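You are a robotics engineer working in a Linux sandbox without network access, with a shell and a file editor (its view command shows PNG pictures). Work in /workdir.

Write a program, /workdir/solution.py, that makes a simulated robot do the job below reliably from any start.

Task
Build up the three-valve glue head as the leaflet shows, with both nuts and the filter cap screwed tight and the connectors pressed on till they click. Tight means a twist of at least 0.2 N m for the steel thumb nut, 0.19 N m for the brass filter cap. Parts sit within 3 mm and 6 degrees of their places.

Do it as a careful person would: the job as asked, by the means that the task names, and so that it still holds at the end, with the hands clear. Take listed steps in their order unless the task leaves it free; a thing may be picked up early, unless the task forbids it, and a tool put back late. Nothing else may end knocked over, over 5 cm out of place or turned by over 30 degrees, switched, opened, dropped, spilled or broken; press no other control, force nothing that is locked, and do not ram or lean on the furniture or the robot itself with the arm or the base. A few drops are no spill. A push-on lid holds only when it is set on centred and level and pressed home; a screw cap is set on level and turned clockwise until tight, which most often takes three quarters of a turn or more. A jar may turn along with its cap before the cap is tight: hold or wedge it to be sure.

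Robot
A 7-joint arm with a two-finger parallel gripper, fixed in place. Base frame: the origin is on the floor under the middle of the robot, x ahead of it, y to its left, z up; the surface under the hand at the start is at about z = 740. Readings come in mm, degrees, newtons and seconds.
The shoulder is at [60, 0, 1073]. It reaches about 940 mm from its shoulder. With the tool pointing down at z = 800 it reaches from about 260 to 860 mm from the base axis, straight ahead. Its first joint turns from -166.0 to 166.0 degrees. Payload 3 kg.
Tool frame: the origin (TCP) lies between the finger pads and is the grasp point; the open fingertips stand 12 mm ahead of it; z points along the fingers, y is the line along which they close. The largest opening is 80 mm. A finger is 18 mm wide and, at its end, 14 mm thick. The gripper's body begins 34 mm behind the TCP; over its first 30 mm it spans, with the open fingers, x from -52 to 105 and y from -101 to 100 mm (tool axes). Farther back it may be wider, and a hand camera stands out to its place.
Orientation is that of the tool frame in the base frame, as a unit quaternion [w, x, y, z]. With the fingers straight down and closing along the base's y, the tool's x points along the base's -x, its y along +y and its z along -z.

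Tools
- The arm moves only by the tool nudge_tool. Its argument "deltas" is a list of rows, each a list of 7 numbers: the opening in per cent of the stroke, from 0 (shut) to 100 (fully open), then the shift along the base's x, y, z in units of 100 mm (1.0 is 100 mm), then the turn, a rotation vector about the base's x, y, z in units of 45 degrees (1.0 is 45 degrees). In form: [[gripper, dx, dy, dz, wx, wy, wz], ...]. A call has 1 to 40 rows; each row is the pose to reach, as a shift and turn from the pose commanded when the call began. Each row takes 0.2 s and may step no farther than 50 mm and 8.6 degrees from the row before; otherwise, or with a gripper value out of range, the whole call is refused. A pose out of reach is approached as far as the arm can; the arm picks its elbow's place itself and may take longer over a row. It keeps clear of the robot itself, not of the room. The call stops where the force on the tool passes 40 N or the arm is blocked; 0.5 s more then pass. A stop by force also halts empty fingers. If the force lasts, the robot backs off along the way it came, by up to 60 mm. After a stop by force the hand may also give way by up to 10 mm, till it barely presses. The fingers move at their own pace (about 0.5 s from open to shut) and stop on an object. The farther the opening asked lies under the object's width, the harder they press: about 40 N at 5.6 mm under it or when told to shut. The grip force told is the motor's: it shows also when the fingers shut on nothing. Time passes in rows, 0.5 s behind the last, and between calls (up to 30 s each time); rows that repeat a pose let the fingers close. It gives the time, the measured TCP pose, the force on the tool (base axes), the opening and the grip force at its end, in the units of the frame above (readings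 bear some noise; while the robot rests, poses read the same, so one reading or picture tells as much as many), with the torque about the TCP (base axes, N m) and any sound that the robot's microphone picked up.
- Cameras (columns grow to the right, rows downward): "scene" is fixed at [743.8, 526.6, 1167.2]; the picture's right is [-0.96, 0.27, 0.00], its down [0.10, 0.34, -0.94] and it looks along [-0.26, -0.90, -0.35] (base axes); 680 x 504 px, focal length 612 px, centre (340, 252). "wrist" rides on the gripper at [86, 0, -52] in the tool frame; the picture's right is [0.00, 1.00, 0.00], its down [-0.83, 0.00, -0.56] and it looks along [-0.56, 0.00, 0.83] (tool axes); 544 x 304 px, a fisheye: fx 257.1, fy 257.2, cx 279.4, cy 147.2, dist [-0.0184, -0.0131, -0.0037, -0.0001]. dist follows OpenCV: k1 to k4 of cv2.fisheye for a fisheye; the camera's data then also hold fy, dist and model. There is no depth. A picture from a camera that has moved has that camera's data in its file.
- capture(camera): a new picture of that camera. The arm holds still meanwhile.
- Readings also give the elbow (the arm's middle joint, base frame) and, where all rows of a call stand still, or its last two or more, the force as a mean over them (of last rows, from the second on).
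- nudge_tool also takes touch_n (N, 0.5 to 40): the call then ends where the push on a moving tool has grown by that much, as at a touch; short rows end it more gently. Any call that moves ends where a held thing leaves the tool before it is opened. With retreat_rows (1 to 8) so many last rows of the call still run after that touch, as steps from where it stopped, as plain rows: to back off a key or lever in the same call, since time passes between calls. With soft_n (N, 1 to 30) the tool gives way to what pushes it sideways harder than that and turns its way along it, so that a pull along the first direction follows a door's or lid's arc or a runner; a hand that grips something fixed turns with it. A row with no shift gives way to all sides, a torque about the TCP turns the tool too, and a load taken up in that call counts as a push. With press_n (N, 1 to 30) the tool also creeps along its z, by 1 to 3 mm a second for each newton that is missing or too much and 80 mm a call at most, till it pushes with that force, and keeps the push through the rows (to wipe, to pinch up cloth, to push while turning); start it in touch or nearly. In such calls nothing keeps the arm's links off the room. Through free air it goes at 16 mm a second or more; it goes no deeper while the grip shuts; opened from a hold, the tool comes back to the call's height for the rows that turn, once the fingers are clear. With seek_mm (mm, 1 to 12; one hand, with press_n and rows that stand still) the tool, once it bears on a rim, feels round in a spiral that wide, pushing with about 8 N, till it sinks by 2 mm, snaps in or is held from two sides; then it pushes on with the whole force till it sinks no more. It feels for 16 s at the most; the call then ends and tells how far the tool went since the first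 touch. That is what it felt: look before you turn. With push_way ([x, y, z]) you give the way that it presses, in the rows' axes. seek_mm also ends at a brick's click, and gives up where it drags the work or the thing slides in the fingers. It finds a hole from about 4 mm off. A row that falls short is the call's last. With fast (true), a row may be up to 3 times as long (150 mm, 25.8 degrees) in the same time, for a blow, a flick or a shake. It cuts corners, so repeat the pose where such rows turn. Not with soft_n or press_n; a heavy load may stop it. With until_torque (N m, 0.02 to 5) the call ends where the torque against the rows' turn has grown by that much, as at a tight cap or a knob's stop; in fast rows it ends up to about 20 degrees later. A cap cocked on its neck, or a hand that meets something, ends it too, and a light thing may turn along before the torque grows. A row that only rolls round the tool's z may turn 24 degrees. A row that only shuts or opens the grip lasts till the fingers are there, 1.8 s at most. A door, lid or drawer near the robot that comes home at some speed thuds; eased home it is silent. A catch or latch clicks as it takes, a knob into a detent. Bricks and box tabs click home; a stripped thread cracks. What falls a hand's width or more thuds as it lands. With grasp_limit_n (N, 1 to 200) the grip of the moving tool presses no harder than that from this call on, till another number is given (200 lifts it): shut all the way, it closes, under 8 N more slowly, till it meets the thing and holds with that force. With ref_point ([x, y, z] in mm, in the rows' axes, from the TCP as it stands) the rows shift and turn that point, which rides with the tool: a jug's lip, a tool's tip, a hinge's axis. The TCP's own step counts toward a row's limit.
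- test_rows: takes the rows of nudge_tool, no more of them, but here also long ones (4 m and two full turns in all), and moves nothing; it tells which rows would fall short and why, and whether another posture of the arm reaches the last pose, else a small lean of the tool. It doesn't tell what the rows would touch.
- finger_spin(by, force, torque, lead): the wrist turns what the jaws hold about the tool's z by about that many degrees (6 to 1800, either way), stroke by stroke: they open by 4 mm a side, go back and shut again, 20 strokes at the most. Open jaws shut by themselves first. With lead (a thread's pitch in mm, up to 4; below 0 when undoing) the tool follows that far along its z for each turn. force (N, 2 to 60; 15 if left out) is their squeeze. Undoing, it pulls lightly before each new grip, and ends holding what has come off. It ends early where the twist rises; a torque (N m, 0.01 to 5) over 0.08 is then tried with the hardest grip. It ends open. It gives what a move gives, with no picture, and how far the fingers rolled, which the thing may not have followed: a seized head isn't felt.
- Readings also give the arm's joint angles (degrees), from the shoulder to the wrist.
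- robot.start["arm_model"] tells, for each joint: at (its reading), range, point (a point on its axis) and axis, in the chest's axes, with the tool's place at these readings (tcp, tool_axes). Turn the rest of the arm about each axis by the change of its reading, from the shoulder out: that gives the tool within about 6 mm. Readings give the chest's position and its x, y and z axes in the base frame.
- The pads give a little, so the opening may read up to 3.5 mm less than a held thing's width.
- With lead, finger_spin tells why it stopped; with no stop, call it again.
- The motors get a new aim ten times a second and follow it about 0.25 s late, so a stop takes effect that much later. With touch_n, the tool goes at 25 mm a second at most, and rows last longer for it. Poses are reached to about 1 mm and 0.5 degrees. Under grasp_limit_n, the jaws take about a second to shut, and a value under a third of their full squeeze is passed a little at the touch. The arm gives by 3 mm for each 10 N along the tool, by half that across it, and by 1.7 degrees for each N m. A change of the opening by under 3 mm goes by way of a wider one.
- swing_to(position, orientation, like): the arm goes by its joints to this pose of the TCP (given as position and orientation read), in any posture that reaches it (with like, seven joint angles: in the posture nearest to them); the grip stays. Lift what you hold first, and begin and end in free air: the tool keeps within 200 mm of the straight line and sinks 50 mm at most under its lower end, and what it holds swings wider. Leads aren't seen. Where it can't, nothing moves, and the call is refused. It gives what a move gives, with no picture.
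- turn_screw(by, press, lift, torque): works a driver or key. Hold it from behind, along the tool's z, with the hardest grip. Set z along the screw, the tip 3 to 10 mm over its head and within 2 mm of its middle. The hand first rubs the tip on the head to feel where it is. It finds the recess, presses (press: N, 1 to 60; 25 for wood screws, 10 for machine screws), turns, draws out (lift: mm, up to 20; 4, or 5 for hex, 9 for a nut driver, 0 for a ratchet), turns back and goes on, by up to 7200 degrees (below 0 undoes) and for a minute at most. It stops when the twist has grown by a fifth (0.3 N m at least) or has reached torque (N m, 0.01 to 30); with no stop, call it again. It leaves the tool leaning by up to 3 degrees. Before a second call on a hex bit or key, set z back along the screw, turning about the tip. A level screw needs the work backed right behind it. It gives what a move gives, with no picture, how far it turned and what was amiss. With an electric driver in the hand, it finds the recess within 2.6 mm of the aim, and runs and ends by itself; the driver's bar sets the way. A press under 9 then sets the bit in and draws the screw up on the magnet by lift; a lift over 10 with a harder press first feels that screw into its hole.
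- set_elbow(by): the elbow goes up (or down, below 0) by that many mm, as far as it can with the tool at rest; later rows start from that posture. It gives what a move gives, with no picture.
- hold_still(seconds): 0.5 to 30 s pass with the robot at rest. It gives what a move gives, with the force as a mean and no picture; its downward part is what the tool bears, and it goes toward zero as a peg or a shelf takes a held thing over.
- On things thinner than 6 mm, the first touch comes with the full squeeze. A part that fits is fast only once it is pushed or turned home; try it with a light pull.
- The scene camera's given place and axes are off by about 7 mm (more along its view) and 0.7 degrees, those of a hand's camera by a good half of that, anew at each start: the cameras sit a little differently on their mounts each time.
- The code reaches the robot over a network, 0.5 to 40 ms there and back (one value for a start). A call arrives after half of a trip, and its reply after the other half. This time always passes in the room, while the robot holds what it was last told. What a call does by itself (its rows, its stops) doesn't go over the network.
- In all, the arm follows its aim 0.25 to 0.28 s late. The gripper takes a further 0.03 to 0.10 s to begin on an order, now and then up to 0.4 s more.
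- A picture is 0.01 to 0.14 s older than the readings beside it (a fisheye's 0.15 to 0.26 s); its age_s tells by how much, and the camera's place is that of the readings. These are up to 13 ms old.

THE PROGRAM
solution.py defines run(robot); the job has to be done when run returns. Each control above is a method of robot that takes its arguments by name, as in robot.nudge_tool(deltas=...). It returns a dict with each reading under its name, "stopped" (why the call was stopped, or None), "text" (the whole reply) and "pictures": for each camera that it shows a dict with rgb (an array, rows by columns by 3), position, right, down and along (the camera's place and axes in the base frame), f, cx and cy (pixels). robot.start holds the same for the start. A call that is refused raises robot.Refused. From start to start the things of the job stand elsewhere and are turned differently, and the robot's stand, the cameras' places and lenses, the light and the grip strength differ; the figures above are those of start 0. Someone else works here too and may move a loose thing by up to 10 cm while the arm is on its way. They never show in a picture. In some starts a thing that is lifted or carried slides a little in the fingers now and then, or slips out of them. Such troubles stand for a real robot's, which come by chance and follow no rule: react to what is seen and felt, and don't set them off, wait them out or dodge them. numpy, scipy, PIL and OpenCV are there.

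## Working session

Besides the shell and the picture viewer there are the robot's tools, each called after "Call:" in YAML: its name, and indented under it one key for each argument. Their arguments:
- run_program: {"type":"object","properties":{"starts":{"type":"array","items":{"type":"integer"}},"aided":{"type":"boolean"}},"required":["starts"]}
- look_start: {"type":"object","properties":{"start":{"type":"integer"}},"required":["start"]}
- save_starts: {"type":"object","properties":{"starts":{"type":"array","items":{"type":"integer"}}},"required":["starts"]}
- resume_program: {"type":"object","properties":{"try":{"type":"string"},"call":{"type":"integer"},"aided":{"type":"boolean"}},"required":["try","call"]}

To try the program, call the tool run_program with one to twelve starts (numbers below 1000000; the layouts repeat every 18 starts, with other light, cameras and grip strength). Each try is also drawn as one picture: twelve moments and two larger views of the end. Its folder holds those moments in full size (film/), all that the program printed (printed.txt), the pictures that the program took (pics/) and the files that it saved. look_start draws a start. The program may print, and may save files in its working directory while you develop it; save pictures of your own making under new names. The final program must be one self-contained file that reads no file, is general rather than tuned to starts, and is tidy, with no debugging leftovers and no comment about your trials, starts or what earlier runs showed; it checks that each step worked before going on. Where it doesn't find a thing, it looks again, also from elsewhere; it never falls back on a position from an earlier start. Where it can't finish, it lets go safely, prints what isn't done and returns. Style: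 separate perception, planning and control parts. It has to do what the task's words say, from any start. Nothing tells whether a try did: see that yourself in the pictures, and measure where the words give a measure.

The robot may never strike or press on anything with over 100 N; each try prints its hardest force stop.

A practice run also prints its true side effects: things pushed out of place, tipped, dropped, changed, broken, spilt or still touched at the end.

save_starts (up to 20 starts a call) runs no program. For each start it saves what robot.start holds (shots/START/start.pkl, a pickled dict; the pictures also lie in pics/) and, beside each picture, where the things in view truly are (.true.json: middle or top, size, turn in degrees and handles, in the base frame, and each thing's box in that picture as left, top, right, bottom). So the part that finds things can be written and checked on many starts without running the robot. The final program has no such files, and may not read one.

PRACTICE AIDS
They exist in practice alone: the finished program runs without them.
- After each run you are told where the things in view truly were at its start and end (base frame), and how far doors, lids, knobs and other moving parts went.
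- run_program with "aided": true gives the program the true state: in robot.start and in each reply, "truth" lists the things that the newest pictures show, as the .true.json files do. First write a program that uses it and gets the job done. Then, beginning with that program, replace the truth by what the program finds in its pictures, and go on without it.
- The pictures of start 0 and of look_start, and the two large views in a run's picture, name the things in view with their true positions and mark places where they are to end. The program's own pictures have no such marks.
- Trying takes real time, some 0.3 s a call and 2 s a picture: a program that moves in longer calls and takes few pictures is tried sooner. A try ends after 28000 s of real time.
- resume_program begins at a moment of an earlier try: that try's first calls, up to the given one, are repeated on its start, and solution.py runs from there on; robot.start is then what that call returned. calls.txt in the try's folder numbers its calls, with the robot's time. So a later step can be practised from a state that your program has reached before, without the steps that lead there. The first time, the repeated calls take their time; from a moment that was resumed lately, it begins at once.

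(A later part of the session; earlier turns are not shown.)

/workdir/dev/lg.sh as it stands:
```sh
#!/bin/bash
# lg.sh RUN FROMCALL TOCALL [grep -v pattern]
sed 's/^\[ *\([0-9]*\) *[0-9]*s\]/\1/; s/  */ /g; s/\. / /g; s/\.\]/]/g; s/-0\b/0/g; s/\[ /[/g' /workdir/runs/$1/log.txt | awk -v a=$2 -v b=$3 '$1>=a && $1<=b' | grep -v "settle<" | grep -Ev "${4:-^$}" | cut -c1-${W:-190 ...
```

```bash
cd /workdir/dev; sed -n 1,290p p7_job.py
```

```text
# ----------------------------------------------------------------------------------------------
# The job: looking round
# ----------------------------------------------------------------------------------------------


class Lookout:
    """Takes the hand camera to where it sees what is sought, and keeps what is known of the bench."""
    SWEEP = [(x, -150) for x in (330, 110, -110, -330)] + [(x, 120) for x in (-330, -110, 110, 330)]

    def __init__(self, arm):
        self.arm, self.bench = arm, None
        self.spreads = itertools.cycle((1.0, 1.4, 1.2))

    def view(self, room, target, span, rolls=(0, -180, -90, 90), pitches=(25, 12, 0, -15)):
        """A list of one view of the target, from the handiest of these stances; empty if none can be taken."""
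        self.arm.opening = 10
        self.arm.raise_elbow()
        now, points, options = stance_of(self.arm.pose)[5], hand_points(round(self.arm.width)), []
        for (i, roll), (j, pitch) in itertools.product(enumerate(rolls), enumerate(pitches)):
            pose = outlook(self.arm.camera, target, span, roll, pitch)
            if np.isfinite(strain(pose)) and room.safe_height(pose, points) <= pose[2, 3]:
                options.append((strain(pose) + 10 * j + 40 * (i > 1) + abs(roll - now) / 6, pose))
        for _, pose in sorted(options, key=lambda option: option[0]):
            legs = route(self.arm.pose, pose, room, points)
            if legs and self.arm.reaches(legs):
                self.arm.follow(legs)
                return [self.arm.look()]
        return []

    def circle(self, target, span):
        """Views of the target from three sides."""
        room, sides = self.bench.room(), [(0, -30, 30), (-100, -120, -75), (-180, -160, 90)]
        order = 1 if stance_of(self.arm.pose)[5] > -90 else -1
        return [view for rolls in sides[::order] for view in self.view(room, target, span, rolls, (0, 12, -15, 25))]

    def sweep(self):
        """Views all over the bench, from other places than the last time."""
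        room, frame, spread = self.bench.room(), self.bench.manifold.pose, next(self.spreads)
        return [view for spot in self.SWEEP for view in self.view(room, apply(frame, spread * np.r_[spot, 0]), 300)]

    def overview(self, ahead):
        """Finds the manifold and the leaflet from high up, first in the direction given and then to its sides."""
        empty, views = Room(shift(z=TABLE), np.zeros((2, 2)), []), []
        for aside in (0, 35, -35):
            for pitch in (22, -12):
                pose = turn(Z, ahead + aside) @ shift(450, 0, TABLE + 370) @ turn(Y, pitch) @ DOWN
                self.arm.follow(route(self.arm.pose, pose, empty, hand_points(10)))
                views.append(self.arm.look())
            manifold = find_manifold(views)
            leaflet = manifold and find_leaflet(views, manifold)
            if leaflet:
                self.bench = Bench(manifold, leaflet, views)
                return views
        raise Trouble('the manifold with its leaflet was not found')

    def survey(self, scene):
        """Finds the manifold, learns from it how the camera sits, and then finds the parts."""
        self.arm.opening = 10
        ahead = bench_bearing(scene)
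        high = self.overview(bearing(self.arm.pose[:3, 3]) if ahead is None else ahead)
        bench, wide, close = self.bench, self.sweep(), []
        for span in (210, 240):
            room, deck = bench.room(), apply(bench.manifold.pose, (32, 0, DECK))
            for roll in (-180, -125, -70, -15, 40, 90):
                close += self.view(room, deck, span, (roll,), (0, 10, -10, 20))
            if align_camera(close, wide, bench.manifold) > 0.5:
                break
        else:
            raise Trouble('the pictures of the manifold do not agree')
        bench.leaflet = refine_leaflet(high + wide, bench.manifold, bench.leaflet)
        bench.leaflet_home = bench.leaflet.middle
        bench.chart(high + wide)
        bench.search(wide + close, (bench.manifold.pose, 540, 340))
        bench.chart(high + wide + close)
        for kind in bench.SEARCH_ORDER:
            self.follow_up(kind)
        for kind in [kind for kind in PARTS if bench.missing(kind)][:1]:
            self.look_for(kind, None)

    def examine(self, near):
        """Takes stock anew round a point."""
        spot = np.r_[near[:2], TABLE]
        views = self.circle(spot, 260)
        self.bench.review(views)
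        self.bench.search(views, (shift(*spot), 170, 170), tumbled=True)

    def relocate_leaflet(self):
        bench, room = self.bench, self.bench.room()
        views = [view for x in (-150, 150) for view in self.view(room, apply(bench.leaflet.pose, (x, 0, 0)), 280)]
        if views:
            bench.leaflet = refine_leaflet(views, bench.manifold, bench.leaflet)

    def follow_up(self, kind):
        """Has a closer look at the places where a missing thing of the kind may be."""
        examined = []
        for spot in self.bench.suspects.pop(kind, []):
            if self.bench.missing(kind) and len(examined) < 3 and all(np.linalg.norm(spot - e) > 70 for e in examined):
                examined.append(spot)
                self.examine(spot)
        self.bench.suspects.pop(kind, None)

    def look_for(self, kind, near):
        """Seeks the missing parts of a kind, however they lie: round a point, and then all over the bench."""
        bench = self.bench
        if near is not None:
            self.examine(near)
            self.follow_up(kind)
        if bench.missing(kind):
            views = self.sweep()
            bench.review(views)
            bench.search(views, (bench.manifold.pose, 640, 440), tumbled=True)
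            for sought in ['rack'] * (kind == 'plunger') + [kind]:
                self.follow_up(sought)


# ----------------------------------------------------------------------------------------------
# The job: fitting the parts
# ----------------------------------------------------------------------------------------------


class Handler:
    """Takes a part, carries it and lets it go.

    held: the kind of part in the fingers. hold: the tool's pose in its frame.
    lost: the kind of part that got out of sight last, and where.
    barred: tool poses that have proved to be of no use. doubted: places where a view from above did not show a part.
    """
    HOVER = 50.0

    def __init__(self, arm, bench):
        self.arm, self.bench = arm, bench
        self.held, self.hold, self.grip, self.lost = None, None, None, None
        self.barred, self.doubted = [], []

    def in_hand(self):
        return Body(self.held, self.arm.pose @ inverse(self.hold))

    def travel(self, grasp, height):
        """Goes to a height over the grasp, if the arm can get to the grasp itself."""
        arm, room, points = self.arm, self.bench.room(), hand_points(round(grasp.opening))
        if self.held:
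            points = np.vstack([points, apply(inverse(self.hold), SHAPES[self.held].corners)])
        arm.raise_elbow()
        legs = route(arm.pose, shift(z=height) @ grasp.pose, room, points)
        if legs and arm.reaches([*legs, [grasp.pose]]):
            steep = len(legs) == 3 and room.arm_gap(Posture(grasp.pose).balls) < 2 * Room.ARM_MARGIN
            arm.follow(legs[:2] if steep else legs)
            if room.arm_gap(Posture(grasp.pose, arm.joints[6]).balls) > Room.LEAST_ARM_MARGIN:
                return arm.follow(legs[2:]) if steep else None
        self.barred.append(grasp.pose)
        raise OutOfReach('the hand cannot get there')

    def approach(self, goal):
        """Goes down to a pose, feeling for what may be in the way. True if it got there."""
        arm, over = self.arm, shift(z=5) @ goal
        rows = paced([arm.pose, shift(z=30) @ goal, over], 10) + [over]
        if arm.send(rows, touch_n=8) and arm.move(goal, 3, rest=1, touch_n=8):
            arm.settle(goal, 0.6)
        else:
            arm.unload()
        return arm.pose[2, 3] < goal[2, 3] + 2.5

    def lose_sight(self, body):
        self.bench.loose.remove(body)
        self.lost = body.kind, body.middle

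    def take(self, transfer):
        """Looks at the part from over it, and grips it where it then is."""
        arm, body, grasp = self.arm, transfer.body, transfer.take
        self.travel(grasp, self.HOVER)
        arm.open(grasp.opening)
        before = body.pose
        found_again = any(np.linalg.norm(spot - body.middle) < 6 for spot in self.doubted)
        if not (self.bench.confirm(body, [arm.look()]) or found_again):
            self.doubted.append(body.middle)
            self.lose_sight(body)
            raise Trouble('it is not to be seen where it was')
        if np.linalg.norm(gap(before, body.pose), axis=1).max() > 8:
            raise Trouble('it stands otherwise than it seemed from afar')
        if not self.approach(body.pose @ inverse(before) @ grasp.pose):
            self.barred.append(grasp.pose)
            self.lose_sight(body)
            raise Trouble('the fingers met something on their way down')
        arm.squeeze(PARTS[body.kind].squeeze)
        if not -3.5 < arm.width - transfer.grip.width < 1.5 + 0.7 * skew_of(body.kind, transfer.grip, transfer.hold):
            self.barred.append(grasp.pose)
            self.bench.phantoms += [body] * (arm.width < 4)
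            self.lose_sight(body)
            raise Trouble(f'the fingers closed to {arm.width:.1f} mm')
        stray = twist_of(inverse(body.pose @ transfer.hold) @ arm.pose) * BETWEEN_PADS
        self.held, self.hold, self.grip, arm.loaded = body.kind, nudged(transfer.hold, stray), transfer.grip, True
        self.bench.loose.remove(body)

    def shove(self, shove, **options):
        """Slides the body along the table with the fingers shut."""
        arm, start = self.arm, shove.start
        self.travel(start, self.HOVER)
        self.barred.append(start.pose)
        arm.open(start.opening)
        self.approach(start.pose)
        first = arm.pose
        if distance(first, start.pose) < 8:
            arm.send([first] * 3 + paced([first, shift(*shove.move) @ first], 4), **options)
            arm.unload()
            share = gap(first, arm.pose)[0] @ shove.move / (shove.move @ shove.move)
            shove.body.pose = shove.course(share)[-1]
        arm.rise(self.HOVER, rest=1)

    def lift(self):
        """Tries with a light pull whether the part comes free."""
        return self.arm.rise(10, step=5, touch_n=15)

    def check_hold(self, view):
        slide = slide_in_hand(self.in_hand(), view, self.bench.bodies)
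        if slide is not None:
            self.hold = self.hold @ inverse(slide)
            raise Trouble('it has slid in the fingers')

    def set_down(self, grasp):
        """Puts the part on the table; how it then lies has to be seen."""
        if grasp.pose is None:
            raise Trouble('there is no place to put it down')
        self.travel(grasp, 30)
        self.approach(grasp.pose)
        self.let_go(grasp.opening)

    def disown(self):
        """From here on, the part is not counted as being in the fingers."""
        if self.held:
            self.lost = self.held, self.arm.pose[:3, 3]
        self.held, self.arm.loaded = None, False

    def let_go(self, opening):
        self.disown()
        self.arm.unload()
        self.arm.open(opening)
        self.arm.rise(self.HOVER, rest=1)

    def withdraw(self):
        """Opens the fingers where they are shut and lifts the hand clear of all parts."""
        arm = self.arm
        if arm.opening == 0:
            arm.unload()
            arm.open(arm.width + SNUG)
        if arm.pose[2, 3] < TABLE + 185:
            arm.rise(TABLE + 190 - arm.pose[2, 3], rest=1)


class Screwing:
    """Turns a threaded part on its seat, stroke by stroke, between the rolls low and high."""
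    LIGHT_GRIP, HARD_GRIP = 20.0, 200.0
    RUN_DOWN_TORQUE, TIGHTENING_TORQUE, PROOF_TORQUE = 0.14, 0.36, 0.22

    def __init__(self, arm, room, seat, grip):
        self.arm, self.opening = arm, round(grip.width + SNUG)
        self.goal = seat @ grip.frame @ DOWN @ shift(z=-BITE)
        self.low, self.high = free_sweep(room, self.goal, hand_points(self.opening))
        if self.high - self.low < 30:
            raise Trouble('the hand has no room to turn it')

    def stance(self, height, roll):
        return pose_of(np.r_[self.goal[:3, 3] + height * Z, 0, 0, roll])

    def roll(self, angle, pace, lead=0.0, **options):
        """Turns the hand clockwise, following a thread. Gives the angle that it turned and whether it was stopped."""
        start = self.arm.pose
        angles = np.linspace(0, angle, int(abs(angle) / pace) + 2)[1:]
        free = self.arm.send([start @ shift(z=lead * a / 360) @ turn(Z, a) for a in angles], **options)
        return stance_of(self.arm.pose)[5] - stance_of(start)[5], not free

    def regrip(self, height, roll, force):
        self.arm.unload()
        self.arm.open(self.opening)
        self.roll(roll - stance_of(self.arm.pose)[5], 22)
        self.arm.settle(self.stance(height, roll), 0.6)
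        self.arm.squeeze(force)
        self.arm.unload()

    def run_down(self, height):
        """Spins the part, which stands so high over its seat, till the twist rises."""
        allowance = 360 * (1.6 * height / THREAD_LEAD + 1.5)
        self.regrip(height, self.low, self.LIGHT_GRIP)
        self.arm.unload(keep=4)
        while allowance > 0:
            angle, met = self.roll(self.high - self.low, 20, THREAD_LEAD, until_torque=self.RUN_DOWN_TORQUE)
            height, allowance = max(0, height - THREAD_LEAD * angle / 360), allowance - max(angle, 30)
            if met:
                return
```

```bash
cd /workdir/dev; sed -n 291,560p p7_job.py; cat d_run.py
```

```text
            self.regrip(height, self.low, self.LIGHT_GRIP)

    def back_off(self, height):
        """Undoes a part that binds before it is home by a stroke."""
        self.regrip(height, self.high, self.HARD_GRIP)
        self.roll(self.low - self.high, 12, THREAD_LEAD, until_torque=self.TIGHTENING_TORQUE)

    def meets(self, torque, span, pace):
        """Whether the part, turned with the hardest grip, resists with the torque within the span."""
        self.regrip(0, self.low, self.HARD_GRIP)
        return self.roll(min(span, self.high - self.low), pace, until_torque=torque)[1]

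    def tighten(self):
        """Turns till the twist is well over what is asked, or the pads slip. True if the part then bears that twist."""
        for _ in range(3):
            firm = 0
            for _ in range(3):
                firm += self.meets(self.TIGHTENING_TORQUE, 80, 8)
                if firm == 2:
                    return True
            if self.meets(self.PROOF_TORQUE, 40, 3):
                return True
        return False


class Builder:
    """Takes one part after the other to its seat, and makes sure of each before it goes on.

    foreseen: the loose parts of which it has been thought out whether the growing head will hem them in.
    """
    SETBACKS, TRIES_PER_GRIP = 20, 4

    def __init__(self, arm, lookout):
        self.arm, self.lookout, self.bench = arm, lookout, lookout.bench
        self.handler = Handler(arm, self.bench)
        self.tries, self.foreseen = 0, []

    def build(self):
        for kind, index in STEPS:
            self.install(kind, index)

    def install(self, kind, index):
        handler, patience, troubled = self.handler, self.SETBACKS, False
        handler.barred, handler.doubted, handler.lost, self.bench.phantoms = [], [], None, []
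        while (kind, index) not in self.bench.fitted:
            if patience <= 0:
                raise Trouble(f'{name_of(kind, index)} could not be fitted')
            try:
                if troubled and not handler.held:
                    handler.withdraw()
                troubled = False
                self.attempt(kind, index)
                patience -= 0.7
            except OutOfReach:
                patience -= 0.3
            except Trouble as trouble:
                print(f'{name_of(kind, index)}: {trouble}')
                troubled, patience = True, patience - 1
                if isinstance(trouble, Slip):
                    handler.disown()

    def planner(self, body):
        """A planner for the body's way to the first free seat of its kind."""
        index = sum(kind == body.kind for kind, _ in self.bench.fitted)
        return Planner(self.bench, body, self.bench.seat(body.kind, index), self.handler.barred)

    def attempt(self, kind, index):
        """One step toward having the seat filled: a part is fitted, or else one is put where it is handier."""
        handler, seat = self.handler, self.bench.seat(kind, index)
        if not handler.held:
            self.seek(kind, index)
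            transfer = None if (kind, index) in self.bench.fitted else self.choose(kind, index)
            if transfer is None:
                return None
            handler.take(transfer)
            self.tries = 0
            if not handler.lift():
                if PARTS[kind].thread and distance(handler.in_hand().pose, seat) < PARTS[kind].thread + 5:
                    return self.screw(kind, index)
                handler.disown()
                raise Trouble('what the fingers hold does not come free')
        planner = self.planner(handler.in_hand())
        grasp = planner.seating(handler.hold, handler.grip, stance_of(self.arm.pose)[5])
        if handler.held == kind and grasp.cost < np.inf and self.tries < self.TRIES_PER_GRIP:
            return self.seat(kind, index, grasp)
        return handler.set_down(planner.laying(handler.hold, handler.grip))

    def seek(self, kind, index):
        """Finds the parts that are unaccounted for. One that was lost near its seat may have fallen onto it."""
        bench, seat = self.bench, self.bench.seat(kind, index)[:3, 3]
        (lost, near), self.handler.lost = self.handler.lost or (kind, None), None
        if lost == kind and bench.missing(kind) and near is not None and np.hypot(*(near - seat)[:2]) < 45:
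            body = bench.on_seat(kind, index, self.lookout.circle(seat, 200))
            if body and bench.sits_right(body, index) and not (PARTS[kind].thread or kind == 'connector'):
                bench.enter(body, index)
            elif body:
                bench.loose.append(body)
        if bench.missing(lost):
            self.lookout.look_for(lost, near)
        if lost != kind and bench.missing(kind):
            self.lookout.look_for(kind, None)

    def choose(self, kind, index):
        """The next transfer, or None if something was pushed aside instead.

        A part that is in the way at the seat goes first, then any that would be hemmed in later, then the handiest.
        """
        seat, bodies = self.bench.seat(kind, index), self.bench.of_kind(kind)
        if not bodies:
            raise Trouble('none is in sight')
        astray = [body for body in bodies if distance(body.pose, seat) < 30]
        best = Transfer() if astray else self.rescue(kind)
        if not best.body:
            best = min((self.planner(body).plan() for body in astray or bodies), key=lambda plan: plan.cost)
        return best if best.body else self.make_room((astray or bodies)[0])

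    def rescue(self, kind):
        """A transfer for a part that stands so near the manifold that the hand would not get round it later."""
        for body in self.bench.loose:
            near = self.bench.manifold.shape.clearance(apply(inverse(self.bench.manifold.pose), body.points)).min() < 120
            if near and body.kind in PARTS and body not in self.foreseen:
                planner = self.planner(body)
                if not planner.supposing(self.bench.built_up_to(body.kind)).within_grasp(100):
                    transfer = planner.plan() if body.kind == kind else planner.aside()
                    if transfer.body:
                        return transfer
                self.foreseen.append(body)
        return Transfer()

    def make_room(self, body):
        """Has a closer look at a part that the hand cannot get round, and moves it or what is in the way.

        Gives the transfer for that, or None if it was done by pushing.
        """
        handler = self.handler
        self.lookout.examine(body.middle)
        if body not in self.bench.loose:
            handler.lost = body.kind, body.middle
            raise Trouble('it is not to be seen where it was')
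        planner = self.planner(body)
        transfer = planner.plan()
        if transfer.body:
            return transfer
        drag, enough = planner.shoving()
        if not enough:
            hindrance = planner.hindrance()
            transfer = self.planner(hindrance).aside() if hindrance else transfer
            if transfer.body:
                return transfer
            push = planner.easing()
            if push:
                handler.shove(push, touch_n=12)
                return self.lookout.relocate_leaflet()
        if drag:
            handler.shove(drag, press_n=4, push_way=[0, 0, -1])
        handler.lose_sight(body)
        if not drag:
            handler.barred.clear()
            raise Trouble('the hand cannot get round it as it lies')
        return None

    def seat(self, kind, index, grasp):
        """Puts the held part on its seat, makes it fast, lets go and looks at it."""
        arm, handler, bench, part = self.arm, self.handler, self.bench, PARTS[kind]
        handler.travel(grasp, part.mouth + 15)
        self.tries += 1
        view, planned = arm.look(), bench.seat(kind, index)
        handler.check_hold(view)
        if kind == 'connector':
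            bench.locate_coil(index, view, handler.in_hand())
        goal = bench.seat(kind, index) @ inverse(planned) @ grasp.pose
        if not self.insert(kind, goal):
            arm.unload()
            arm.move(shift(z=part.mouth + 15) @ goal, 5)
            raise Trouble('it does not go onto its seat')
        if part.thread:
            return self.screw(kind, index)
        handler.let_go(grasp.opening)
        body = self.inspect(kind, index)
        if kind != 'connector' and not bench.sits_right(body, index):
            bench.loose.append(body)
            raise Trouble('it does not sit right')
        bench.enter(body, index)

    def insert(self, kind, goal):
        """Lowers the part onto its seat, feeling round for the way in if it catches. True if it went home."""
        arm, part, clicks = self.arm, PARTS[kind], self.arm.clicks
        over = shift(z=part.mouth + 2.5) @ goal
        if not arm.move(over, 4, rest=1, touch_n=8):
            return False
        arm.settle(over)
        if kind == 'connector':
            arm.move(goal, 2, touch_n=3)
            if arm.pose[2, 3] < goal[2, 3] + part.mouth + 1:
                arm.send([arm.pose] * 2, press_n=30, seek_mm=3)
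            return arm.clicks > clicks
        rest = shift(z=part.thread) @ goal
        arm.send(paced([arm.pose, shift(z=4) @ rest], 4) + paced([shift(z=4) @ rest, shift(z=-3) @ rest], 1.5), touch_n=8)
        if arm.pose[2, 3] > rest[2, 3] + 2.4:
            arm.send([arm.pose] * 2, press_n=10, seek_mm=4, push_way=[0, 0, -1])
        return arm.pose[2, 3] < rest[2, 3] + (2.4 if part.thread else 6)

    def screw(self, kind, index):
        """Runs the part that stands on its thread down, looks that it is home, and tightens it."""
        handler, bench, seat = self.handler, self.bench, self.bench.seat(kind, index)
        height = np.clip(handler.in_hand().place[2] - seat[2, 3], 0, PARTS[kind].thread)
        handler.disown()
        screwing = Screwing(self.arm, bench.room(), seat, handler.grip)
        screwing.run_down(height)
        handler.let_go(screwing.opening)
        body = self.inspect(kind, index)
        bench.loose.append(body)
        height = max(0.0, body.place[2] - seat[2, 3])
        grasp = Grasp(screwing.stance(height, screwing.low), screwing.opening)
        handler.travel(grasp, handler.HOVER)
        self.arm.open(grasp.opening)
        if not handler.approach(grasp.pose):
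            handler.lose_sight(body)
            raise Trouble('the fingers met something on their way down')
        if height > 1.5:
            screwing.back_off(height)
            raise Trouble('it binds before it is home')
        if not screwing.tighten():
            print(f'{name_of(kind, index)}: the pads slip before it is proved tight')
        handler.let_go(screwing.opening)
        bench.loose.remove(body)
        bench.enter(body, index)

    def inspect(self, kind, index):
        """The part as it is seen at its seat. One that looks amiss is looked at from other sides too."""
        bench, views = self.bench, [self.arm.look()]
        body = bench.on_seat(kind, index, views)
        if not (body and bench.sits_right(body, index)):
            body = bench.on_seat(kind, index, views + self.lookout.circle(bench.seat(kind, index)[:3, 3], 200))
        if not body:
            raise Trouble('it is not to be seen on its seat')
        return body

    def finish(self):
        """Puts down what the hand may still hold, and takes the hand clear."""
        handler = self.handler
        if handler.held:
            handler.barred = []
            handler.set_down(self.planner(handler.in_hand()).laying(handler.hold, handler.grip))
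        handler.withdraw()
        self.arm.rise(80)


def run(robot):
    arm = Arm(robot)
    lookout, builder = Lookout(arm), None
    try:
        lookout.survey(View(robot.start['pictures']['scene']))
        builder = Builder(arm, lookout)
        builder.build()
    except Exception as trouble:
        print(f'Giving up: {trouble}.')
    try:
        if builder:
            builder.finish()
    except Exception as trouble:
        print(f'The hand could not be taken clear: {trouble}.')
    left = [name_of(*step) for step in STEPS if not builder or step not in builder.bench.fitted]
    print(f'Not fitted: {", ".join(left)}.' if left else 'The glue head is built up.')
# development wrapper: logs, saved views, checkpoints
exec(open('/workdir/dev/d_head.py').read())
import inspect,traceback,resource
T0=time.time();LOG=open('log.txt','w',buffering=1);STATE={'calls':0,'views':0,'bench':None}
def log(*a): print('[%4d %4.0fs]'%(STATE['calls'],time.time()-T0),*a,file=LOG)
def local(p):
    b=STATE['bench'];return p if b is None else apply(inverse(b.manifold.pose),p)
def callers(): return '<'.join(f.function for f in inspect.stack(0)[2:9] if f.function not in ('send','wrapped','call','run','install','build','attempt','<module>','main','_run_code','_run_module_code','run_path','_run_module_as_main','<listcomp>'))
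class Proxy:
    def __init__(s,robot): s.r=robot;s.start=robot.start;s.Refused=robot.Refused
    def __getattr__(s,name):
        def call(**kw):
            STATE['calls']+=1
            r=getattr(s.r,name)(**kw);STATE['truth']=r.get('truth') or STATE.get('truth');STATE['reply']=r
            if name in('nudge_tool','hold_still','swing_to','finger_spin','set_elbow'):
                extra=' / '.join(l for l in r['text'].split('\n') if not l.startswith(('t:','position','orientation','wrist_force','torque','width','finger_force','joint','elbow','chest','truth','mean force','stops so far','hardest press','joints allow')))
                log('   %-28s n%-2d p%s q3 %.0f q7 %.0f F%s Tz %.2f w %.1f g %.0f t %.0f'%(callers()[:28],len(kw.get('deltas',())),np.round(local(r['position']),1),r['joint angles'][2],r['joint angles'][6],np.round(r.get('mean force',r['wrist_force']),0),r['torque'][2],r['width'],r['finger_force'],r['t']),{k:v for k,v in kw.items() if k!='deltas'} or '',extra.replace('the force on the tool','force').replace('; the commanded pose is now the measured one','').replace('; the commanded pose now lies on the row\'s line, as far along as the tool got','')[:170])
            return r
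        return call
def _look(self):
    r=self.robot.capture(camera='wrist');pic=r['pictures']['wrist'];STATE['views']+=1;name='v%03d'%STATE['views']
    pickle.dump(dict(pic=dict(pic),p=self.pose[:3,3],R=self.pose[:3,:3],width=self.width,truth=r.get('truth'),who=callers(),mount=(self.mount.correction,self.mount.zoom),
        bodies=[(b.kind,b.pose) for b in STATE['bench'].bodies] if STATE['bench'] else None,held=(STATE['builder'].handler.held,STATE['builder'].handler.hold) if STATE.get('builder') and STATE['builder'].handler.held else None),open(name+'.pkl','wb'))
    log('  view',name,callers());return View(pic,self.mount,self.pose,self.width)
Arm.look=_look
def spy(owner,name,after):
    old=owner[name] if isinstance(owner,dict) else getattr(owner,name)
    def wrapped(*a,**k):
        r=old(*a,**k);after(r,*a,**k);return r
    owner.__setitem__(name,wrapped) if isinstance(owner,dict) else setattr(owner,name,wrapped)
NAMES=dict(filter='screen')
def true_of(body):
    T=[t for t in STATE.get('truth') or [] if NAMES.get(body.kind,body.kind) in t['name']]
    if not T: return ''
    t=min(T,key=lambda t:np.linalg.norm(t['centre']-body.middle))
    if np.linalg.norm(t['centre']-body.middle)>45: return '(no truth near)'
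    return 'truth-seen %s tilt %s dyaw %.0f'%(np.round(t['centre']-body.middle,1),t['tilt'],wrap(t['yaw']-yaw_of(body.pose),PERIODS.get(body.kind,1e-6)))
spy(globals(),'refit',lambda r,body,*a,**k:log('  refit',callers()[:24],body.kind,'share %.2f'%r[1],np.round(twist_of(inverse(body.pose)@r[0].pose),1),true_of(r[0])))
MERITS=[]
spy(Evidence,'merit',lambda r,s,b,share:MERITS.append('%.2f(%.2f)'%(r,share)) if 'confirm' in callers() else None)
spy(Bench,'confirm',lambda r,s,b,v:(log('  confirm',callers()[:20],b.kind,np.round(local(b.middle)),r,*MERITS,true_of(b)),MERITS.clear()))
spy(globals(),'slide_in_hand',lambda r,b,v,o:log('  slide',b.kind,r if r is None else np.round(twist_of(r),1),true_of(b)))
spy(Arm,'reaches',lambda r,*a:r or log('  UNREACHABLE',callers()[:30],np.round(stance_of(a[1][-1][-1])),'strain %.0f'%strain(a[1][-1][-1]),STATE['reply']['text'][:400].replace('\n',' / ')))
spy(Bench,'candidates',lambda r,s,kind,*a:log('  candidates',kind,[('%.2f'%m,np.round(local(b.middle)),round(tilt_of(b.pose))) for m,b in r[:4]]))
_survey=Lookout.survey
def survey(s,*a):
    try: _survey(s,*a)
    except Exception: log('CRASH',traceback.format_exc());raise
Lookout.survey=survey
spy(Bench,'__init__',lambda r,s,*a:STATE.update(bench=s))
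spy(Builder,'__init__',lambda r,s,*a:STATE.update(builder=s))
def show(t):
    f=lambda g:'roll %4.0f lean %2.0f cant %.0f op %d c %3.0f'%(stance_of(g.pose)[5],angle_between(g.pose[:3,2],-Z),abs(90-angle_between(g.pose[:3,1],Z)),g.opening,g.cost)
    return '%s at %s tilt %.0f: '%(t.body.kind,np.round(local(t.body.middle)),tilt_of(t.body.pose))+f(t.take)+' -> '+f(t.leave)+(' seat' if t.leave.cost<200 else ' TABLE')
def shv(s): return s and (s.body.kind,np.round(local(s.contact)),'by',np.round(local(s.contact+s.move)-local(s.contact)),np.round(stance_of(s.start.pose)[3:]),round(s.start.cost))
spy(Planner,'shoving',lambda r,s:log('SHOVE',shv(r[0]),r[1]))
spy(Planner,'easing',lambda r,s:log('EASE',shv(r)))
spy(Planner,'hindrance',lambda r,s:log('HINDRANCE',r and r.kind))
spy(Builder,'rescue',lambda r,*a:r.body and log('RESCUE',r.body.kind))
spy(Builder,'choose',lambda r,*a:r and log('PLAN',show(r)))
def checkpoint(builder,name):
    b=builder.bench;P=lambda x:(x.kind,x.pose)
    pickle.dump(dict(man=b.manifold.pose,leaf=b.leaflet.pose,loose=[P(x) for x in b.loose],fitted={k:x.pose for k,x in b.fitted.items()},ground=np.float16(b.ground),top=b.top,
        mount=(builder.arm.mount.correction,builder.arm.mount.zoom),camera=builder.arm.camera,opening=builder.arm.opening,held=(builder.handler.held,builder.handler.hold,builder.handler.held and PARTS[builder.handler.held].grips.index(builder.handler.grip)),lost=builder.handler.lost,home=b.leaflet_home),open('cp%d.pkl'%STATE['calls'],'wb'))
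    log('CHECKPOINT',name)
_attempt=Builder.attempt
def attempt(self,kind,index):
    checkpoint(self,'%s %d'%(kind,index))
    try: return _attempt(self,kind,index)
    except Trouble as e: log('TROUBLE',kind,index,e);raise
    except Exception: log('CRASH',traceback.format_exc());raise
Builder.attempt=attempt
def restore(robot,path):
    r=pickle.load(open(path,'rb'));arm=Arm.__new__(Arm);arm.robot=robot;arm.reading=robot.start;arm.loaded=False;arm.clicks=0;arm.mount=Mount()
    arm.mount.correction,arm.mount.zoom=r['mount'];arm.camera=r['camera'];arm.opening=r['opening']
    if 'position' not in robot.start: arm.reading=robot.hold_still(seconds=0.5)
    b=Bench.__new__(Bench);b.manifold=Body('manifold',r['man']);b.leaflet=Body('leaflet',r['leaf']);b.loose=[Body(k,p) for k,p in r['loose']]
    b.fitted={k:Body(k[0],p) for k,p in r['fitted'].items()};b.ground=np.float64(r['ground']);b.top=r['top'];STATE['bench']=b
    STATE['calls']+=int(path.split('cp')[-1][:-4])
    look=Lookout(arm);look.bench=b;builder=Builder(arm,look);b.suspects={};b.leaflet_home=b.leaflet.middle;b.phantoms=[];builder.handler.held,builder.handler.hold,g=r.get('held',(None,None,None));builder.handler.grip=builder.handler.held and PARTS[builder.handler.held].grips[g];arm.loaded=bool(builder.handler.held);builder.handler.lost=r.get('lost') or (None if r.get('last_seen') is None else ([s for s in STEPS if s not in b.fitted][0][0],r['last_seen']));return builder
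_run=run
def run(robot):
    try: _run(Proxy(robot))
    except Exception: log(traceback.format_exc());raise
    finally: log('END','rss %d'%(resource.getrusage(0).ru_maxrss//1000))
```

```bash
cd /workdir/runs; for r in 031_*; do echo "== $r"; grep -E "TROUBLE|SHOVE|EASE|HINDR|RESCUE|CRASH|END|UNREACH" $r/log.txt | cut -c1-170; done
```

```text
== 031_start1
[  48  220s] RESCUE bar
[ 137  363s] TROUBLE seal 1 the part slipped out of the fingers
[ 737 1075s] TROUBLE connector 2 the part slipped out of the fingers
[ 970 1334s] END rss 394
== 031_start27
[  47  264s] RESCUE filter
[ 108  361s] TROUBLE seal 1 it has slid in the fingers
[ 225  518s] TROUBLE tube 0 the part slipped out of the fingers
[ 293  612s] TROUBLE tube 2 the part slipped out of the fingers
[ 388  738s] TROUBLE coil 2 it has slid in the fingers
[ 751 1158s] TROUBLE connector 2 it has slid in the fingers
[ 758 1174s] TROUBLE connector 2 it does not go onto its seat
[ 933 1368s] END rss 394
== 031_start28
[ 268  557s] TROUBLE coil 0 it has slid in the fingers
[ 924 1339s] END rss 391
== 031_start30
[ 253  496s] TROUBLE tube 2 it is not to be seen where it was
[ 351  642s] TROUBLE coil 1 it does not sit right
[ 368  666s] TROUBLE coil 1 the part slipped out of the fingers
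[ 981 1331s] END rss 387
== 031_start31
[ 782 1116s] END rss 390
== 031_start33
[  95  327s] SHOVE ('seal', array([-231.,  303.,    8.]), 'by', array([-69., -40.,   0.]), array([ -13.,  -37., -144.]), 157) True
[ 862 1320s] END rss 394
== 031_start35
[ 298  609s] TROUBLE coil 0 the part slipped out of the fingers
[ 376  717s] TROUBLE coil 2 it has slid in the fingers
[ 400  744s] TROUBLE coil 2 it does not sit right
[ 448  808s] TROUBLE bar 0 the arm was stopped on its way (stopped in row 5: the held thing left the tool; the commanded pose is now the measured one)
[ 830 1256s] TROUBLE connector 2 it has slid in the fingers
[ 983 1414s] END rss 390
== 031_start7
[ 688 1063s] TROUBLE connector 2 it has slid in the fingers
[ 764 1179s] TROUBLE cap 0 the part slipped out of the fingers
[ 946 1338s] END rss 386
```

```bash
cd /workdir/dev; W=210 ./lg.sh 031_start27 740 790; echo; grep -n "force passed\|force stop\|40 N\|40\.0" ../runs/031_start27/log.txt | head; cat ../runs/031_start27/printed.txt
```

```text
740 approach<take n6 p[106.1 61.5 24.6] q3 -21 q7 -26 F[0 1 0] Tz 0.02 w 37.3 g 0 t 1100 {'touch_n': 8} 
741 move<approach<take n3 p[107.6 61.9 19 ] q3 -20 q7 -26 F[0 1 0] Tz 0.03 w 37.3 g 0 t 1102 {'touch_n': 8} 
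745 squeeze<take n2 p[107.7 61.1 19.9] q3 -20 q7 -27 F[0 0 0] Tz 0.02 w 21.6 g 36 t 1106 {'grasp_limit_n': 35.0} 
746 move<rise<lift n3 p[107.8 61.3 29.5] q3 -20 q7 -26 F[0 0 -1] Tz 0.02 w 21.6 g 36 t 1107 {'touch_n': 15} 
748 follow<travel<seat n28 p[67.9 -23.1 151 ] q3 -2 q7 -172 F[0 0 0] Tz 0.01 w 21.6 g 36 t 1113 
749 follow<travel<seat n4 p[64.2 -31.2 150.2] q3 0 q7 -186 F[0 0 0] Tz 0.01 w 21.6 g 36 t 1114 
750 follow<travel<seat n4 p[65.2 -30.3 123.8] q3 0 q7 -186 F[0 0 -1] Tz 0.01 w 21.6 g 36 t 1116 
751 view v083 seat
751 slide connector [-3.5 0 0.7 0 0.2 0 ] truth-seen [0.2 0.6 0.3] tilt 0 dyaw 0
751 TROUBLE connector 2 it has slid in the fingers
751 CHECKPOINT connector 2
753 follow<travel<seat n6 p[65.2 -27.8 152.2] q3 0 q7 -187 F[0 0 0] Tz 0.00 w 21.6 g 36 t 1119 
754 follow<travel<seat n4 p[65.4 -27.4 123.7] q3 0 q7 -186 F[0 0 0] Tz 0.00 w 21.6 g 36 t 1120 
755 view v084 seat
755 slide connector None truth-seen [3.7 0.6 1.2] tilt 1 dyaw 0
755 refit locate_coil<seat coil share 0.92 [0.3 0.3 0 0.1 0 0.3] truth-seen [1 0.6 0.1] tilt 0 dyaw 0
756 move<insert<seat n5 p[65.4 -27.4 123.5] q3 0 q7 -185 F[-1 0 -1] Tz 0.01 w 21.6 g 36 t 1122 {'touch_n': 8} stopped in row 2: force changed by as much as was asked
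757 unload<seat n3 p[65.4 -27.4 123.5] q3 0 q7 -185 F[0 0 0] Tz 0.05 w 21.6 g 36 t 1123 
758 move<seat n1 p[64.5 -28 123.6] q3 0 q7 -186 F[0 0 0] Tz 0.02 w 21.6 g 35 t 1124 
758 TROUBLE connector 2 it does not go onto its seat
758 CHECKPOINT connector 2
760 follow<travel<seat n3 p[65.5 -27.4 123.4] q3 0 q7 -186 F[0 0 0] Tz 0.01 w 21.6 g 36 t 1125 
761 view v085 seat
761 slide connector None truth-seen [3.7 0.3 1.5] tilt 1 dyaw 0
761 refit locate_coil<seat coil share 0.90 [0.3 0.2 0.1 0 0 0.2] truth-seen [1.2 1 0.2] tilt 0 dyaw 0
762 move<insert<seat n5 p[66.4 -28.5 111.7] q3 0 q7 -186 F[1 -1 0] Tz 0.04 w 21.6 g 36 t 1128 {'touch_n': 8} 
769 move<insert<seat n6 p[66.1 -28.2 105.9] q3 1 q7 -187 F[0 0 0] Tz 0.05 w 21.6 g 36 t 1135 {'touch_n': 3} stopped in row 5: force changed by as much as was asked
770 insert<seat n2 p[65.6 -30.1 99.7] q3 1 q7 -186 F[-2 0 10] Tz 0.06 w 21.6 g 36 t 1140 {'press_n': 30, 'seek_mm': 3} the tool went since the first touch: [-2.3, 1.0, -5.7] / heard: snap / stopped in row 2: it
771 move<unload<let_go<seat n4 p[65.6 -30.1 99.8] q3 1 q7 -186 F[1 0 -5] Tz 0.01 w 21.6 g 36 t 1142 
772 move<unload<let_go<seat n4 p[65.5 -30.1 99.8] q3 1 q7 -186 F[-4 -1 -1] Tz 0.01 w 21.6 g 36 t 1143 
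773 open<let_go<seat n2 p[65.5 -29.8 100 ] q3 1 q7 -186 F[-1 0 0] Tz 0.02 w 29.1 g 0 t 1144 
774 move<rise<let_go<seat n5 p[65 -29.5 149.5] q3 2 q7 -186 F[1 0 1] Tz 0.00 w 29.1 g 0 t 1146 
775 view v086 inspect<seat
775 refit on_seat<inspect<seat connector share 0.84 [0 0.1 0.7 -1.4 0.4 0.4] truth-seen [0.8 1.1 0.7] tilt 0 dyaw -1
775 CHECKPOINT filter 0
775 PLAN filter at [475 -133 23] tilt 0: roll -44 lean 0 cant 0 op 37 c 0 -> roll -43 lean 0 cant 0 op 29 c 0 seat
777 follow<travel<take n24 p[440.1 -125.1 95.5] q3 -29 q7 -74 F[0 -1 1] Tz 0.00 w 29.1 g 0 t 1151 
778 follow<travel<take n4 p[476.2 -134.4 90.9] q3 -32 q7 -64 F[0 0 0] Tz 0.00 w 29.1 g 0 t 1153 
779 follow<travel<take n3 p[474.6 -133.1 89.9] q3 -32 q7 -63 F[0 0 0] Tz 0.04 w 29.1 g 0 t 1154 
780 open<take n2 p[474.6 -133.1 89.9] q3 -32 q7 -63 F[0 0 0] Tz 0.00 w 37.5 g 0 t 1155 
781 view v087 take
781 confirm take filter [475 -133 23] True 0.68(0.63) truth-seen [0.4 0.2 0.1] tilt 0 dyaw 0
782 approach<take n6 p[474 -133.6 44.9] q3 -28 q7 -65 F[0 0 0] Tz 0.01 w 37.5 g 0 t 1158 {'touch_n': 8} 
783 move<approach<take n3 p[474.5 -133 40.5] q3 -28 q7 -65 F[1 0 0] Tz 0.00 w 37.5 g 0 t 1160 {'touch_n': 8} 
784 squeeze<take n2 p[475.5 -133 39.8] q3 -28 q7 -66 F[0 0 0] Tz 0.00 w 21.1 g 18 t 1161 {'grasp_limit_n': 20.0} 
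785 move<rise<lift n3 p[475 -133.3 49.1] q3 -28 q7 -65 F[0 0 0] Tz 0.01 w 21.1 g 18 t 1162 {'touch_n': 15} 
787 follow<travel<seat n22 p[133.2 1.8 122.7] q3 -25 q7 -53 F[0 0 0] Tz 0.03 w 21.3 g 17 t 1168 
788 follow<travel<seat n3 p[131.8 0.6 123.5] q3 -25 q7 -53 F[0 0 -1] Tz 0.03 w 21.3 g 17 t 1169 
789 view v088 seat
789 slide filter None truth-seen [0.5 0.9 0.2] tilt 2 dyaw 0
790 move<insert<seat n5 p[132.1 0.5 110.5] q3 -24 q7 -54 F[-1 1 -1] Tz 0.01 w 21.3 g 17 t 1172 {'touch_n': 8} 

907:[ 835 1288s]    insert<seat                  n7  p[131.6   0.4 101.6] q3 6 q7 -154 F[ 1. -1. -2.] Tz 0.04 w 39.6 g 35 t 1241 {'touch_n': 8} stopped in row 7: force passed its limit at 40 N (the readings are from after the stop)
949:[ 877 1324s]    squeeze<regrip<run_down<scre n2  p[131.6  -0.   99.9] q3 7 q7 -156 F[ 2.  1. -0.] Tz -0.03 w 40.0 g 18 t 1297 {'grasp_limit_n': 20.0} 
950:[ 878 1326s]    roll<run_down<screw<seat     n6  p[131.8   0.7  99.6] q3 -12 q7 -51 F[5. 2. 0.] Tz -0.03 w 40.0 g 18 t 1299 {'until_torque': 0.14} 
951:[ 879 1327s]    unload<regrip<run_down<screw n3  p[131.8   0.7  99.6] q3 -12 q7 -51 F[5. 3. 0.] Tz -0.02 w 40.0 g 18 t 1300  
952:[ 880 1327s]    move<unload<regrip<run_down< n4  p[131.8   0.7  99.6] q3 -12 q7 -51 F[ 3.  0. -0.] Tz 0.01 w 40.0 g 18 t 1302  
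seal 2: it has slid in the fingers
core tube 1: the part slipped out of the fingers
core tube 3: the part slipped out of the fingers
valve coil 3: it has slid in the fingers
connector 3: it has slid in the fingers
connector 3: it does not go onto its seat
The glue head is built up.
```

```bash
cd /workdir/dev; W=210 ./lg.sh 031_start35 368 470
```

```text
371 squeeze<take n2 p[120.4 -157.1 32.7] q3 4 q7 -25 F[0 0 0] Tz 0.01 w 33.8 g 27 t 553 {'grasp_limit_n': 35.0} 
372 move<rise<lift n3 p[120.1 -157.2 42.2] q3 5 q7 -25 F[-1 1 -2] Tz 0.04 w 33.8 g 26 t 554 {'touch_n': 15} 
374 follow<travel<seat n21 p[65.5 0.2 153.1] q3 -7 q7 81 F[0 0 -1] Tz 0.00 w 33.9 g 27 t 559 
375 follow<travel<seat n3 p[65.6 0.1 151.4] q3 -7 q7 82 F[0 0 -1] Tz 0.03 w 33.9 g 27 t 560 
376 view v061 seat
376 slide coil [0.2 0 0.4 0 -4.9 0 ] truth-seen [0.5 0 1.3] tilt 5 dyaw -3
376 TROUBLE coil 2 it has slid in the fingers
376 CHECKPOINT coil 2
378 follow<travel<seat n3 p[64.9 0.2 151.5] q3 -7 q7 76 F[0 0 -1] Tz 0.00 w 33.9 g 27 t 562 
379 follow<travel<seat n3 p[65 0.1 150.7] q3 -7 q7 75 F[0 0 -1] Tz 0.02 w 33.9 g 26 t 563 
380 view v062 seat
380 slide coil None truth-seen [-1.2 0.9 0.6] tilt 2 dyaw -3
381 move<insert<seat n4 p[65.8 0.4 138 ] q3 -6 q7 75 F[0 0 -2] Tz 0.01 w 33.9 g 27 t 566 {'touch_n': 8} 
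386 insert<seat n14 p[64.7 0.3 101.4] q3 -5 q7 74 F[0 -1 4] Tz 0.01 w 33.9 g 27 t 573 {'touch_n': 8} 
387 unload<let_go<seat n3 p[64.7 0.3 101.4] q3 -5 q7 74 F[0 -2 4] Tz 0.01 w 33.8 g 27 t 574 
388 move<unload<let_go<seat n4 p[64.6 0.1 101.4] q3 -5 q7 74 F[2 -2 2] Tz 0.02 w 33.8 g 26 t 576 
389 open<let_go<seat n2 p[64.6 0.1 101.4] q3 -5 q7 74 F[0 0 0] Tz 0.00 w 41.6 g 0 t 577 
390 move<rise<let_go<seat n5 p[64.4 0.6 149.9] q3 -6 q7 75 F[0 -1 0] Tz 0.04 w 41.6 g 0 t 579 
391 view v063 inspect<seat
391 refit on_seat<inspect<seat coil share 0.59 [0 0.3 0.4 0.5 0.1 -3.2] truth-seen [-1 0.5 0.2] tilt 0 dyaw 0
393 follow<view<circle<inspect<s n13 p[63.5 -12 191.1] q3 4 q7 2 F[0 0 0] Tz 0.02 w 9.6 g 0 t 582 
394 view v064 view<circle<inspect<seat
396 follow<view<circle<inspect<s n15 p[78.6 1 191.6] q3 19 q7 -95 F[0 0 0] Tz 0.03 w 9.6 g 0 t 586 
397 view v065 view<circle<inspect<seat
399 follow<view<circle<inspect<s n10 p[70.1 12.4 191.5] q3 26 q7 -151 F[0 0 0] Tz 0.00 w 9.6 g 0 t 588 
400 view v066 view<circle<inspect<seat
400 refit on_seat<inspect<seat coil share 0.56 [-1 0.1 0.5 0.1 0.1 -3.5] truth-seen [0.3 0.3 0.5] tilt 0 dyaw 0
400 TROUBLE coil 2 it does not sit right
400 CHECKPOINT coil 2
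400 PLAN coil at [63 -13 88] tilt 0: roll -92 lean 0 cant 0 op 50 c 2 -> roll -96 lean 0 cant 0 op 42 c 0 seat
402 follow<travel<take n11 p[63.6 0.5 152.3] q3 16 q7 -86 F[0 0 0] Tz 0.00 w 9.6 g 0 t 592 
403 follow<travel<take n3 p[64.6 0.4 152.3] q3 16 q7 -86 F[0 0 0] Tz 0.02 w 9.6 g 0 t 593 
404 open<take n2 p[64.6 0.4 152.3] q3 16 q7 -86 F[0 0 0] Tz 0.00 w 49.3 g 0 t 594 
405 view v067 take
405 confirm take coil [63 -13 88] True 0.42(0.61) 0.17(0.41) 0.16(0.38) 0.35(0.63) truth-seen [0 0.3 0.5] tilt 0 dyaw 0
406 approach<take n6 p[64 0.4 107.5] q3 14 q7 -84 F[-1 0 0] Tz 0.01 w 49.3 g 0 t 599 {'touch_n': 8} 
407 move<approach<take n3 p[63.6 0.2 102.5] q3 14 q7 -84 F[0 0 0] Tz 0.01 w 49.3 g 0 t 600 {'touch_n': 8} 
408 squeeze<take n2 p[63.7 0.3 102.5] q3 14 q7 -84 F[0 0 0] Tz 0.01 w 34.0 g 27 t 601 {'grasp_limit_n': 35.0} 
409 move<rise<lift n3 p[63.4 0.3 112 ] q3 15 q7 -85 F[0 0 -2] Tz 0.02 w 34.1 g 28 t 602 {'touch_n': 15} 
411 follow<travel<seat n7 p[64.5 0.4 150.6] q3 15 q7 -90 F[0 0 -1] Tz 0.02 w 34.1 g 27 t 605 
412 follow<travel<seat n3 p[65.3 0.6 152.1] q3 15 q7 -90 F[0 0 -2] Tz 0.01 w 34.1 g 27 t 606 
413 view v068 seat
413 slide coil None truth-seen [0.3 0.3 0.2] tilt 1 dyaw 1
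414 move<insert<seat n5 p[64.8 0.2 138.7] q3 15 q7 -90 F[1 1 -1] Tz 0.01 w 34.1 g 27 t 609 {'touch_n': 8} 
415 insert<seat n14 p[65 0.7 102.5] q3 14 q7 -89 F[-1 0 0] Tz 0.01 w 34.1 g 28 t 612 {'touch_n': 8} stopped in row 14: force changed by as much as was asked
416 unload<let_go<seat n3 p[65.5 0.4 102.6] q3 14 q7 -89 F[0 0 0] Tz 0.01 w 34.1 g 27 t 613 
417 open<let_go<seat n2 p[65.5 0.4 102.6] q3 14 q7 -89 F[0 0 0] Tz 0.00 w 42.1 g 0 t 615 
418 move<rise<let_go<seat n5 p[65.1 0.1 151.7] q3 16 q7 -90 F[0 0 1] Tz 0.01 w 42.1 g 0 t 616 
419 view v069 inspect<seat
419 refit on_seat<inspect<seat coil share 0.67 [0 0.9 0.3 0.2 0.2 0.3] truth-seen [1.2 0.3 0.3] tilt 0 dyaw 1
419 CHECKPOINT bar 0
419 PLAN bar at [61 130 5] tilt 0: roll -31 lean 0 cant 0 op 40 c 1 -> roll -90 lean 0 cant 0 op 32 c 2 seat
421 follow<travel<take n10 p[60.9 129.7 72.2] q3 3 q7 -30 F[0 0 0] Tz 0.01 w 42.1 g 0 t 619 
422 follow<travel<take n3 p[60.7 129.6 64.6] q3 3 q7 -30 F[0 0 0] Tz 0.01 w 42.1 g 0 t 620 
423 open<take n2 p[60.8 129.5 64.7] q3 3 q7 -30 F[0 0 0] Tz 0.02 w 39.7 g 0 t 622 
424 view v070 take
424 confirm take bar [61 130 5] True 0.89(0.79) 0.58(0.56) 0.64(0.57) 0.53(0.51) 0.50(0.45) truth-seen [0.9 0.9 0.1] tilt 0 dyaw 0
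425 approach<take n6 p[60.3 131 19 ] q3 3 q7 -29 F[0 1 0] Tz 0.01 w 39.7 g 0 t 626 {'touch_n': 8} 
426 move<approach<take n3 p[61.4 130 13.1] q3 3 q7 -29 F[0 0 -1] Tz 0.02 w 39.7 g 0 t 627 {'touch_n': 8} 
427 squeeze<take n2 p[61.4 130 13.1] q3 3 q7 -29 F[0 0 0] Tz 0.03 w 23.9 g 27 t 628 {'grasp_limit_n': 35.0} 
428 move<rise<lift n3 p[62 129.5 23.1] q3 3 q7 -29 F[0 1 0] Tz 0.01 w 23.9 g 27 t 630 {'touch_n': 15} 
430 follow<travel<seat n16 p[-1.1 0.7 154.4] q3 17 q7 -83 F[0 -1 -1] Tz 0.01 w 23.9 g 27 t 634 
431 follow<travel<seat n3 p[0.5 0.2 153.9] q3 17 q7 -83 F[0 0 -1] Tz 0.01 w 23.9 g 27 t 635 
432 view v071 seat
432 slide bar None truth-seen [0.8 0.3 0.3] tilt 0 dyaw 1
433 move<insert<seat n5 p[1.2 0.2 141.4] q3 17 q7 -83 F[0 0 -1] Tz 0.00 w 23.9 g 27 t 637 {'touch_n': 8} 
440 insert<seat n11 p[0.1 0.4 117 ] q3 16 q7 -82 F[-3 -4 4] Tz 0.09 w 23.9 g 27 t 646 {'touch_n': 8} 
441 unload<let_go<seat n3 p[0.2 0.4 117 ] q3 16 q7 -82 F[-3 -4 4] Tz 0.06 w 23.9 g 27 t 647 
442 move<unload<let_go<seat n4 p[0.1 0.3 117 ] q3 16 q7 -82 F[-2 -2 4] Tz 0.10 w 23.9 g 27 t 648 
443 move<unload<let_go<seat n4 p[0.1 0.3 117 ] q3 16 q7 -82 F[-1 -1 2] Tz 0.05 w 23.9 g 27 t 649 
444 open<let_go<seat n2 p[0.3 0 115.9] q3 16 q7 -82 F[0 -1 0] Tz 0.02 w 33.6 g 5 t 650 
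445 move<rise<let_go<seat n5 p[0.3 0.9 126.4] q3 16 q7 -82 F[1 0 2] Tz 0.01 w 32.1 g 0 t 652 stopped in row 3: the held thing left the tool
446 view v072 inspect<seat
446 refit on_seat<inspect<seat bar share 0.71 [0.3 0.2 -2.6 0.6 0.4 0.1] truth-seen [0.2 -1 2.7] tilt 0 dyaw 0
448 follow<view<circle<inspect<s n12 p[1.1 -2 141.6] q3 16 q7 -74 F[-1 0 2] Tz 0.01 w 9.7 g 0 t 653 stopped in row 5: the held thing left the tool
448 TROUBLE bar 0 the arm was stopped on its way (stopped in row 5: the held thing left the tool; the commanded pose is now the measured one)
449 move<rise<withdraw n5 p[0.6 -1.2 188.5] q3 17 q7 -75 F[0 -1 0] Tz 0.03 w 9.7 g 0 t 655 
449 CHECKPOINT bar 0
451 follow<view<circle<seek n9 p[7.1 -12 226.4] q3 12 q7 -28 F[0 0 0] Tz 0.00 w 9.7 g 0 t 657 
452 view v073 view<circle<seek
454 follow<view<circle<seek n11 p[12.6 3.3 224 ] q3 20 q7 -96 F[0 0 0] Tz 0.00 w 9.7 g 0 t 660 
455 view v074 view<circle<seek
457 follow<view<circle<seek n10 p[3.6 12.7 225.6] q3 29 q7 -152 F[0 0 0] Tz 0.01 w 9.7 g 0 t 662 
458 view v075 view<circle<seek
458 refit on_seat<seek bar share 0.74 [0.4 0.2 0 0.2 0.1 0 ] truth-seen [0.1 0.9 0.1] tilt 0 dyaw 0
458 CHECKPOINT nut 0
458 PLAN nut at [363 31 8] tilt 0: roll -45 lean 0 cant 0 op 42 c 0 -> roll -157 lean 0 cant 0 op 34 c 1 seat
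459 raise_elbow<travel<take n0 p[3.6 12.8 225.7] q3 29 q7 -152 F[0 0 0] Tz 0.02 w 9.7 g 0 t 664 {'by': 200} out of reach, approached as far as the arm can: row 1
461 follow<travel<take n23 p[362.7 30.5 67.1] q3 -6 q7 -48 F[0 0 0] Tz 0.05 w 9.7 g 0 t 669 
462 open<take n2 p[362.7 30.5 67.1] q3 -6 q7 -48 F[0 0 0] Tz 0.01 w 41.7 g 0 t 670 
463 view v076 take
463 confirm take nut [364 32 8] True 0.61(0.66) 
464 approach<take n6 p[363.9 31.6 22.7] q3 -5 q7 -48 F[0 0 1] Tz 0.02 w 41.7 g 0 t 673 {'touch_n': 8} 
465 move<approach<take n3 p[364.4 32.2 17.6] q3 -5 q7 -48 F[0 0 0] Tz 0.01 w 41.7 g 0 t 674 {'touch_n': 8} 
467 squeeze<take n2 p[363.4 31.7 17.3] q3 -5 q7 -48 F[0 0 0] Tz 0.03 w 25.3 g 27 t 676 {'grasp_limit_n': 35.0} 
468 move<rise<lift n3 p[363.5 30.9 26.7] q3 -5 q7 -48 F[0 -1 0] Tz 0.01 w 25.3 g 27 t 678 {'touch_n': 15} 
470 follow<travel<seat n26 p[-31 1 159.6] q3 29 q7 -145 F[0 0 -1] Tz 0.02 w 25.3 g 27 t 684 
```

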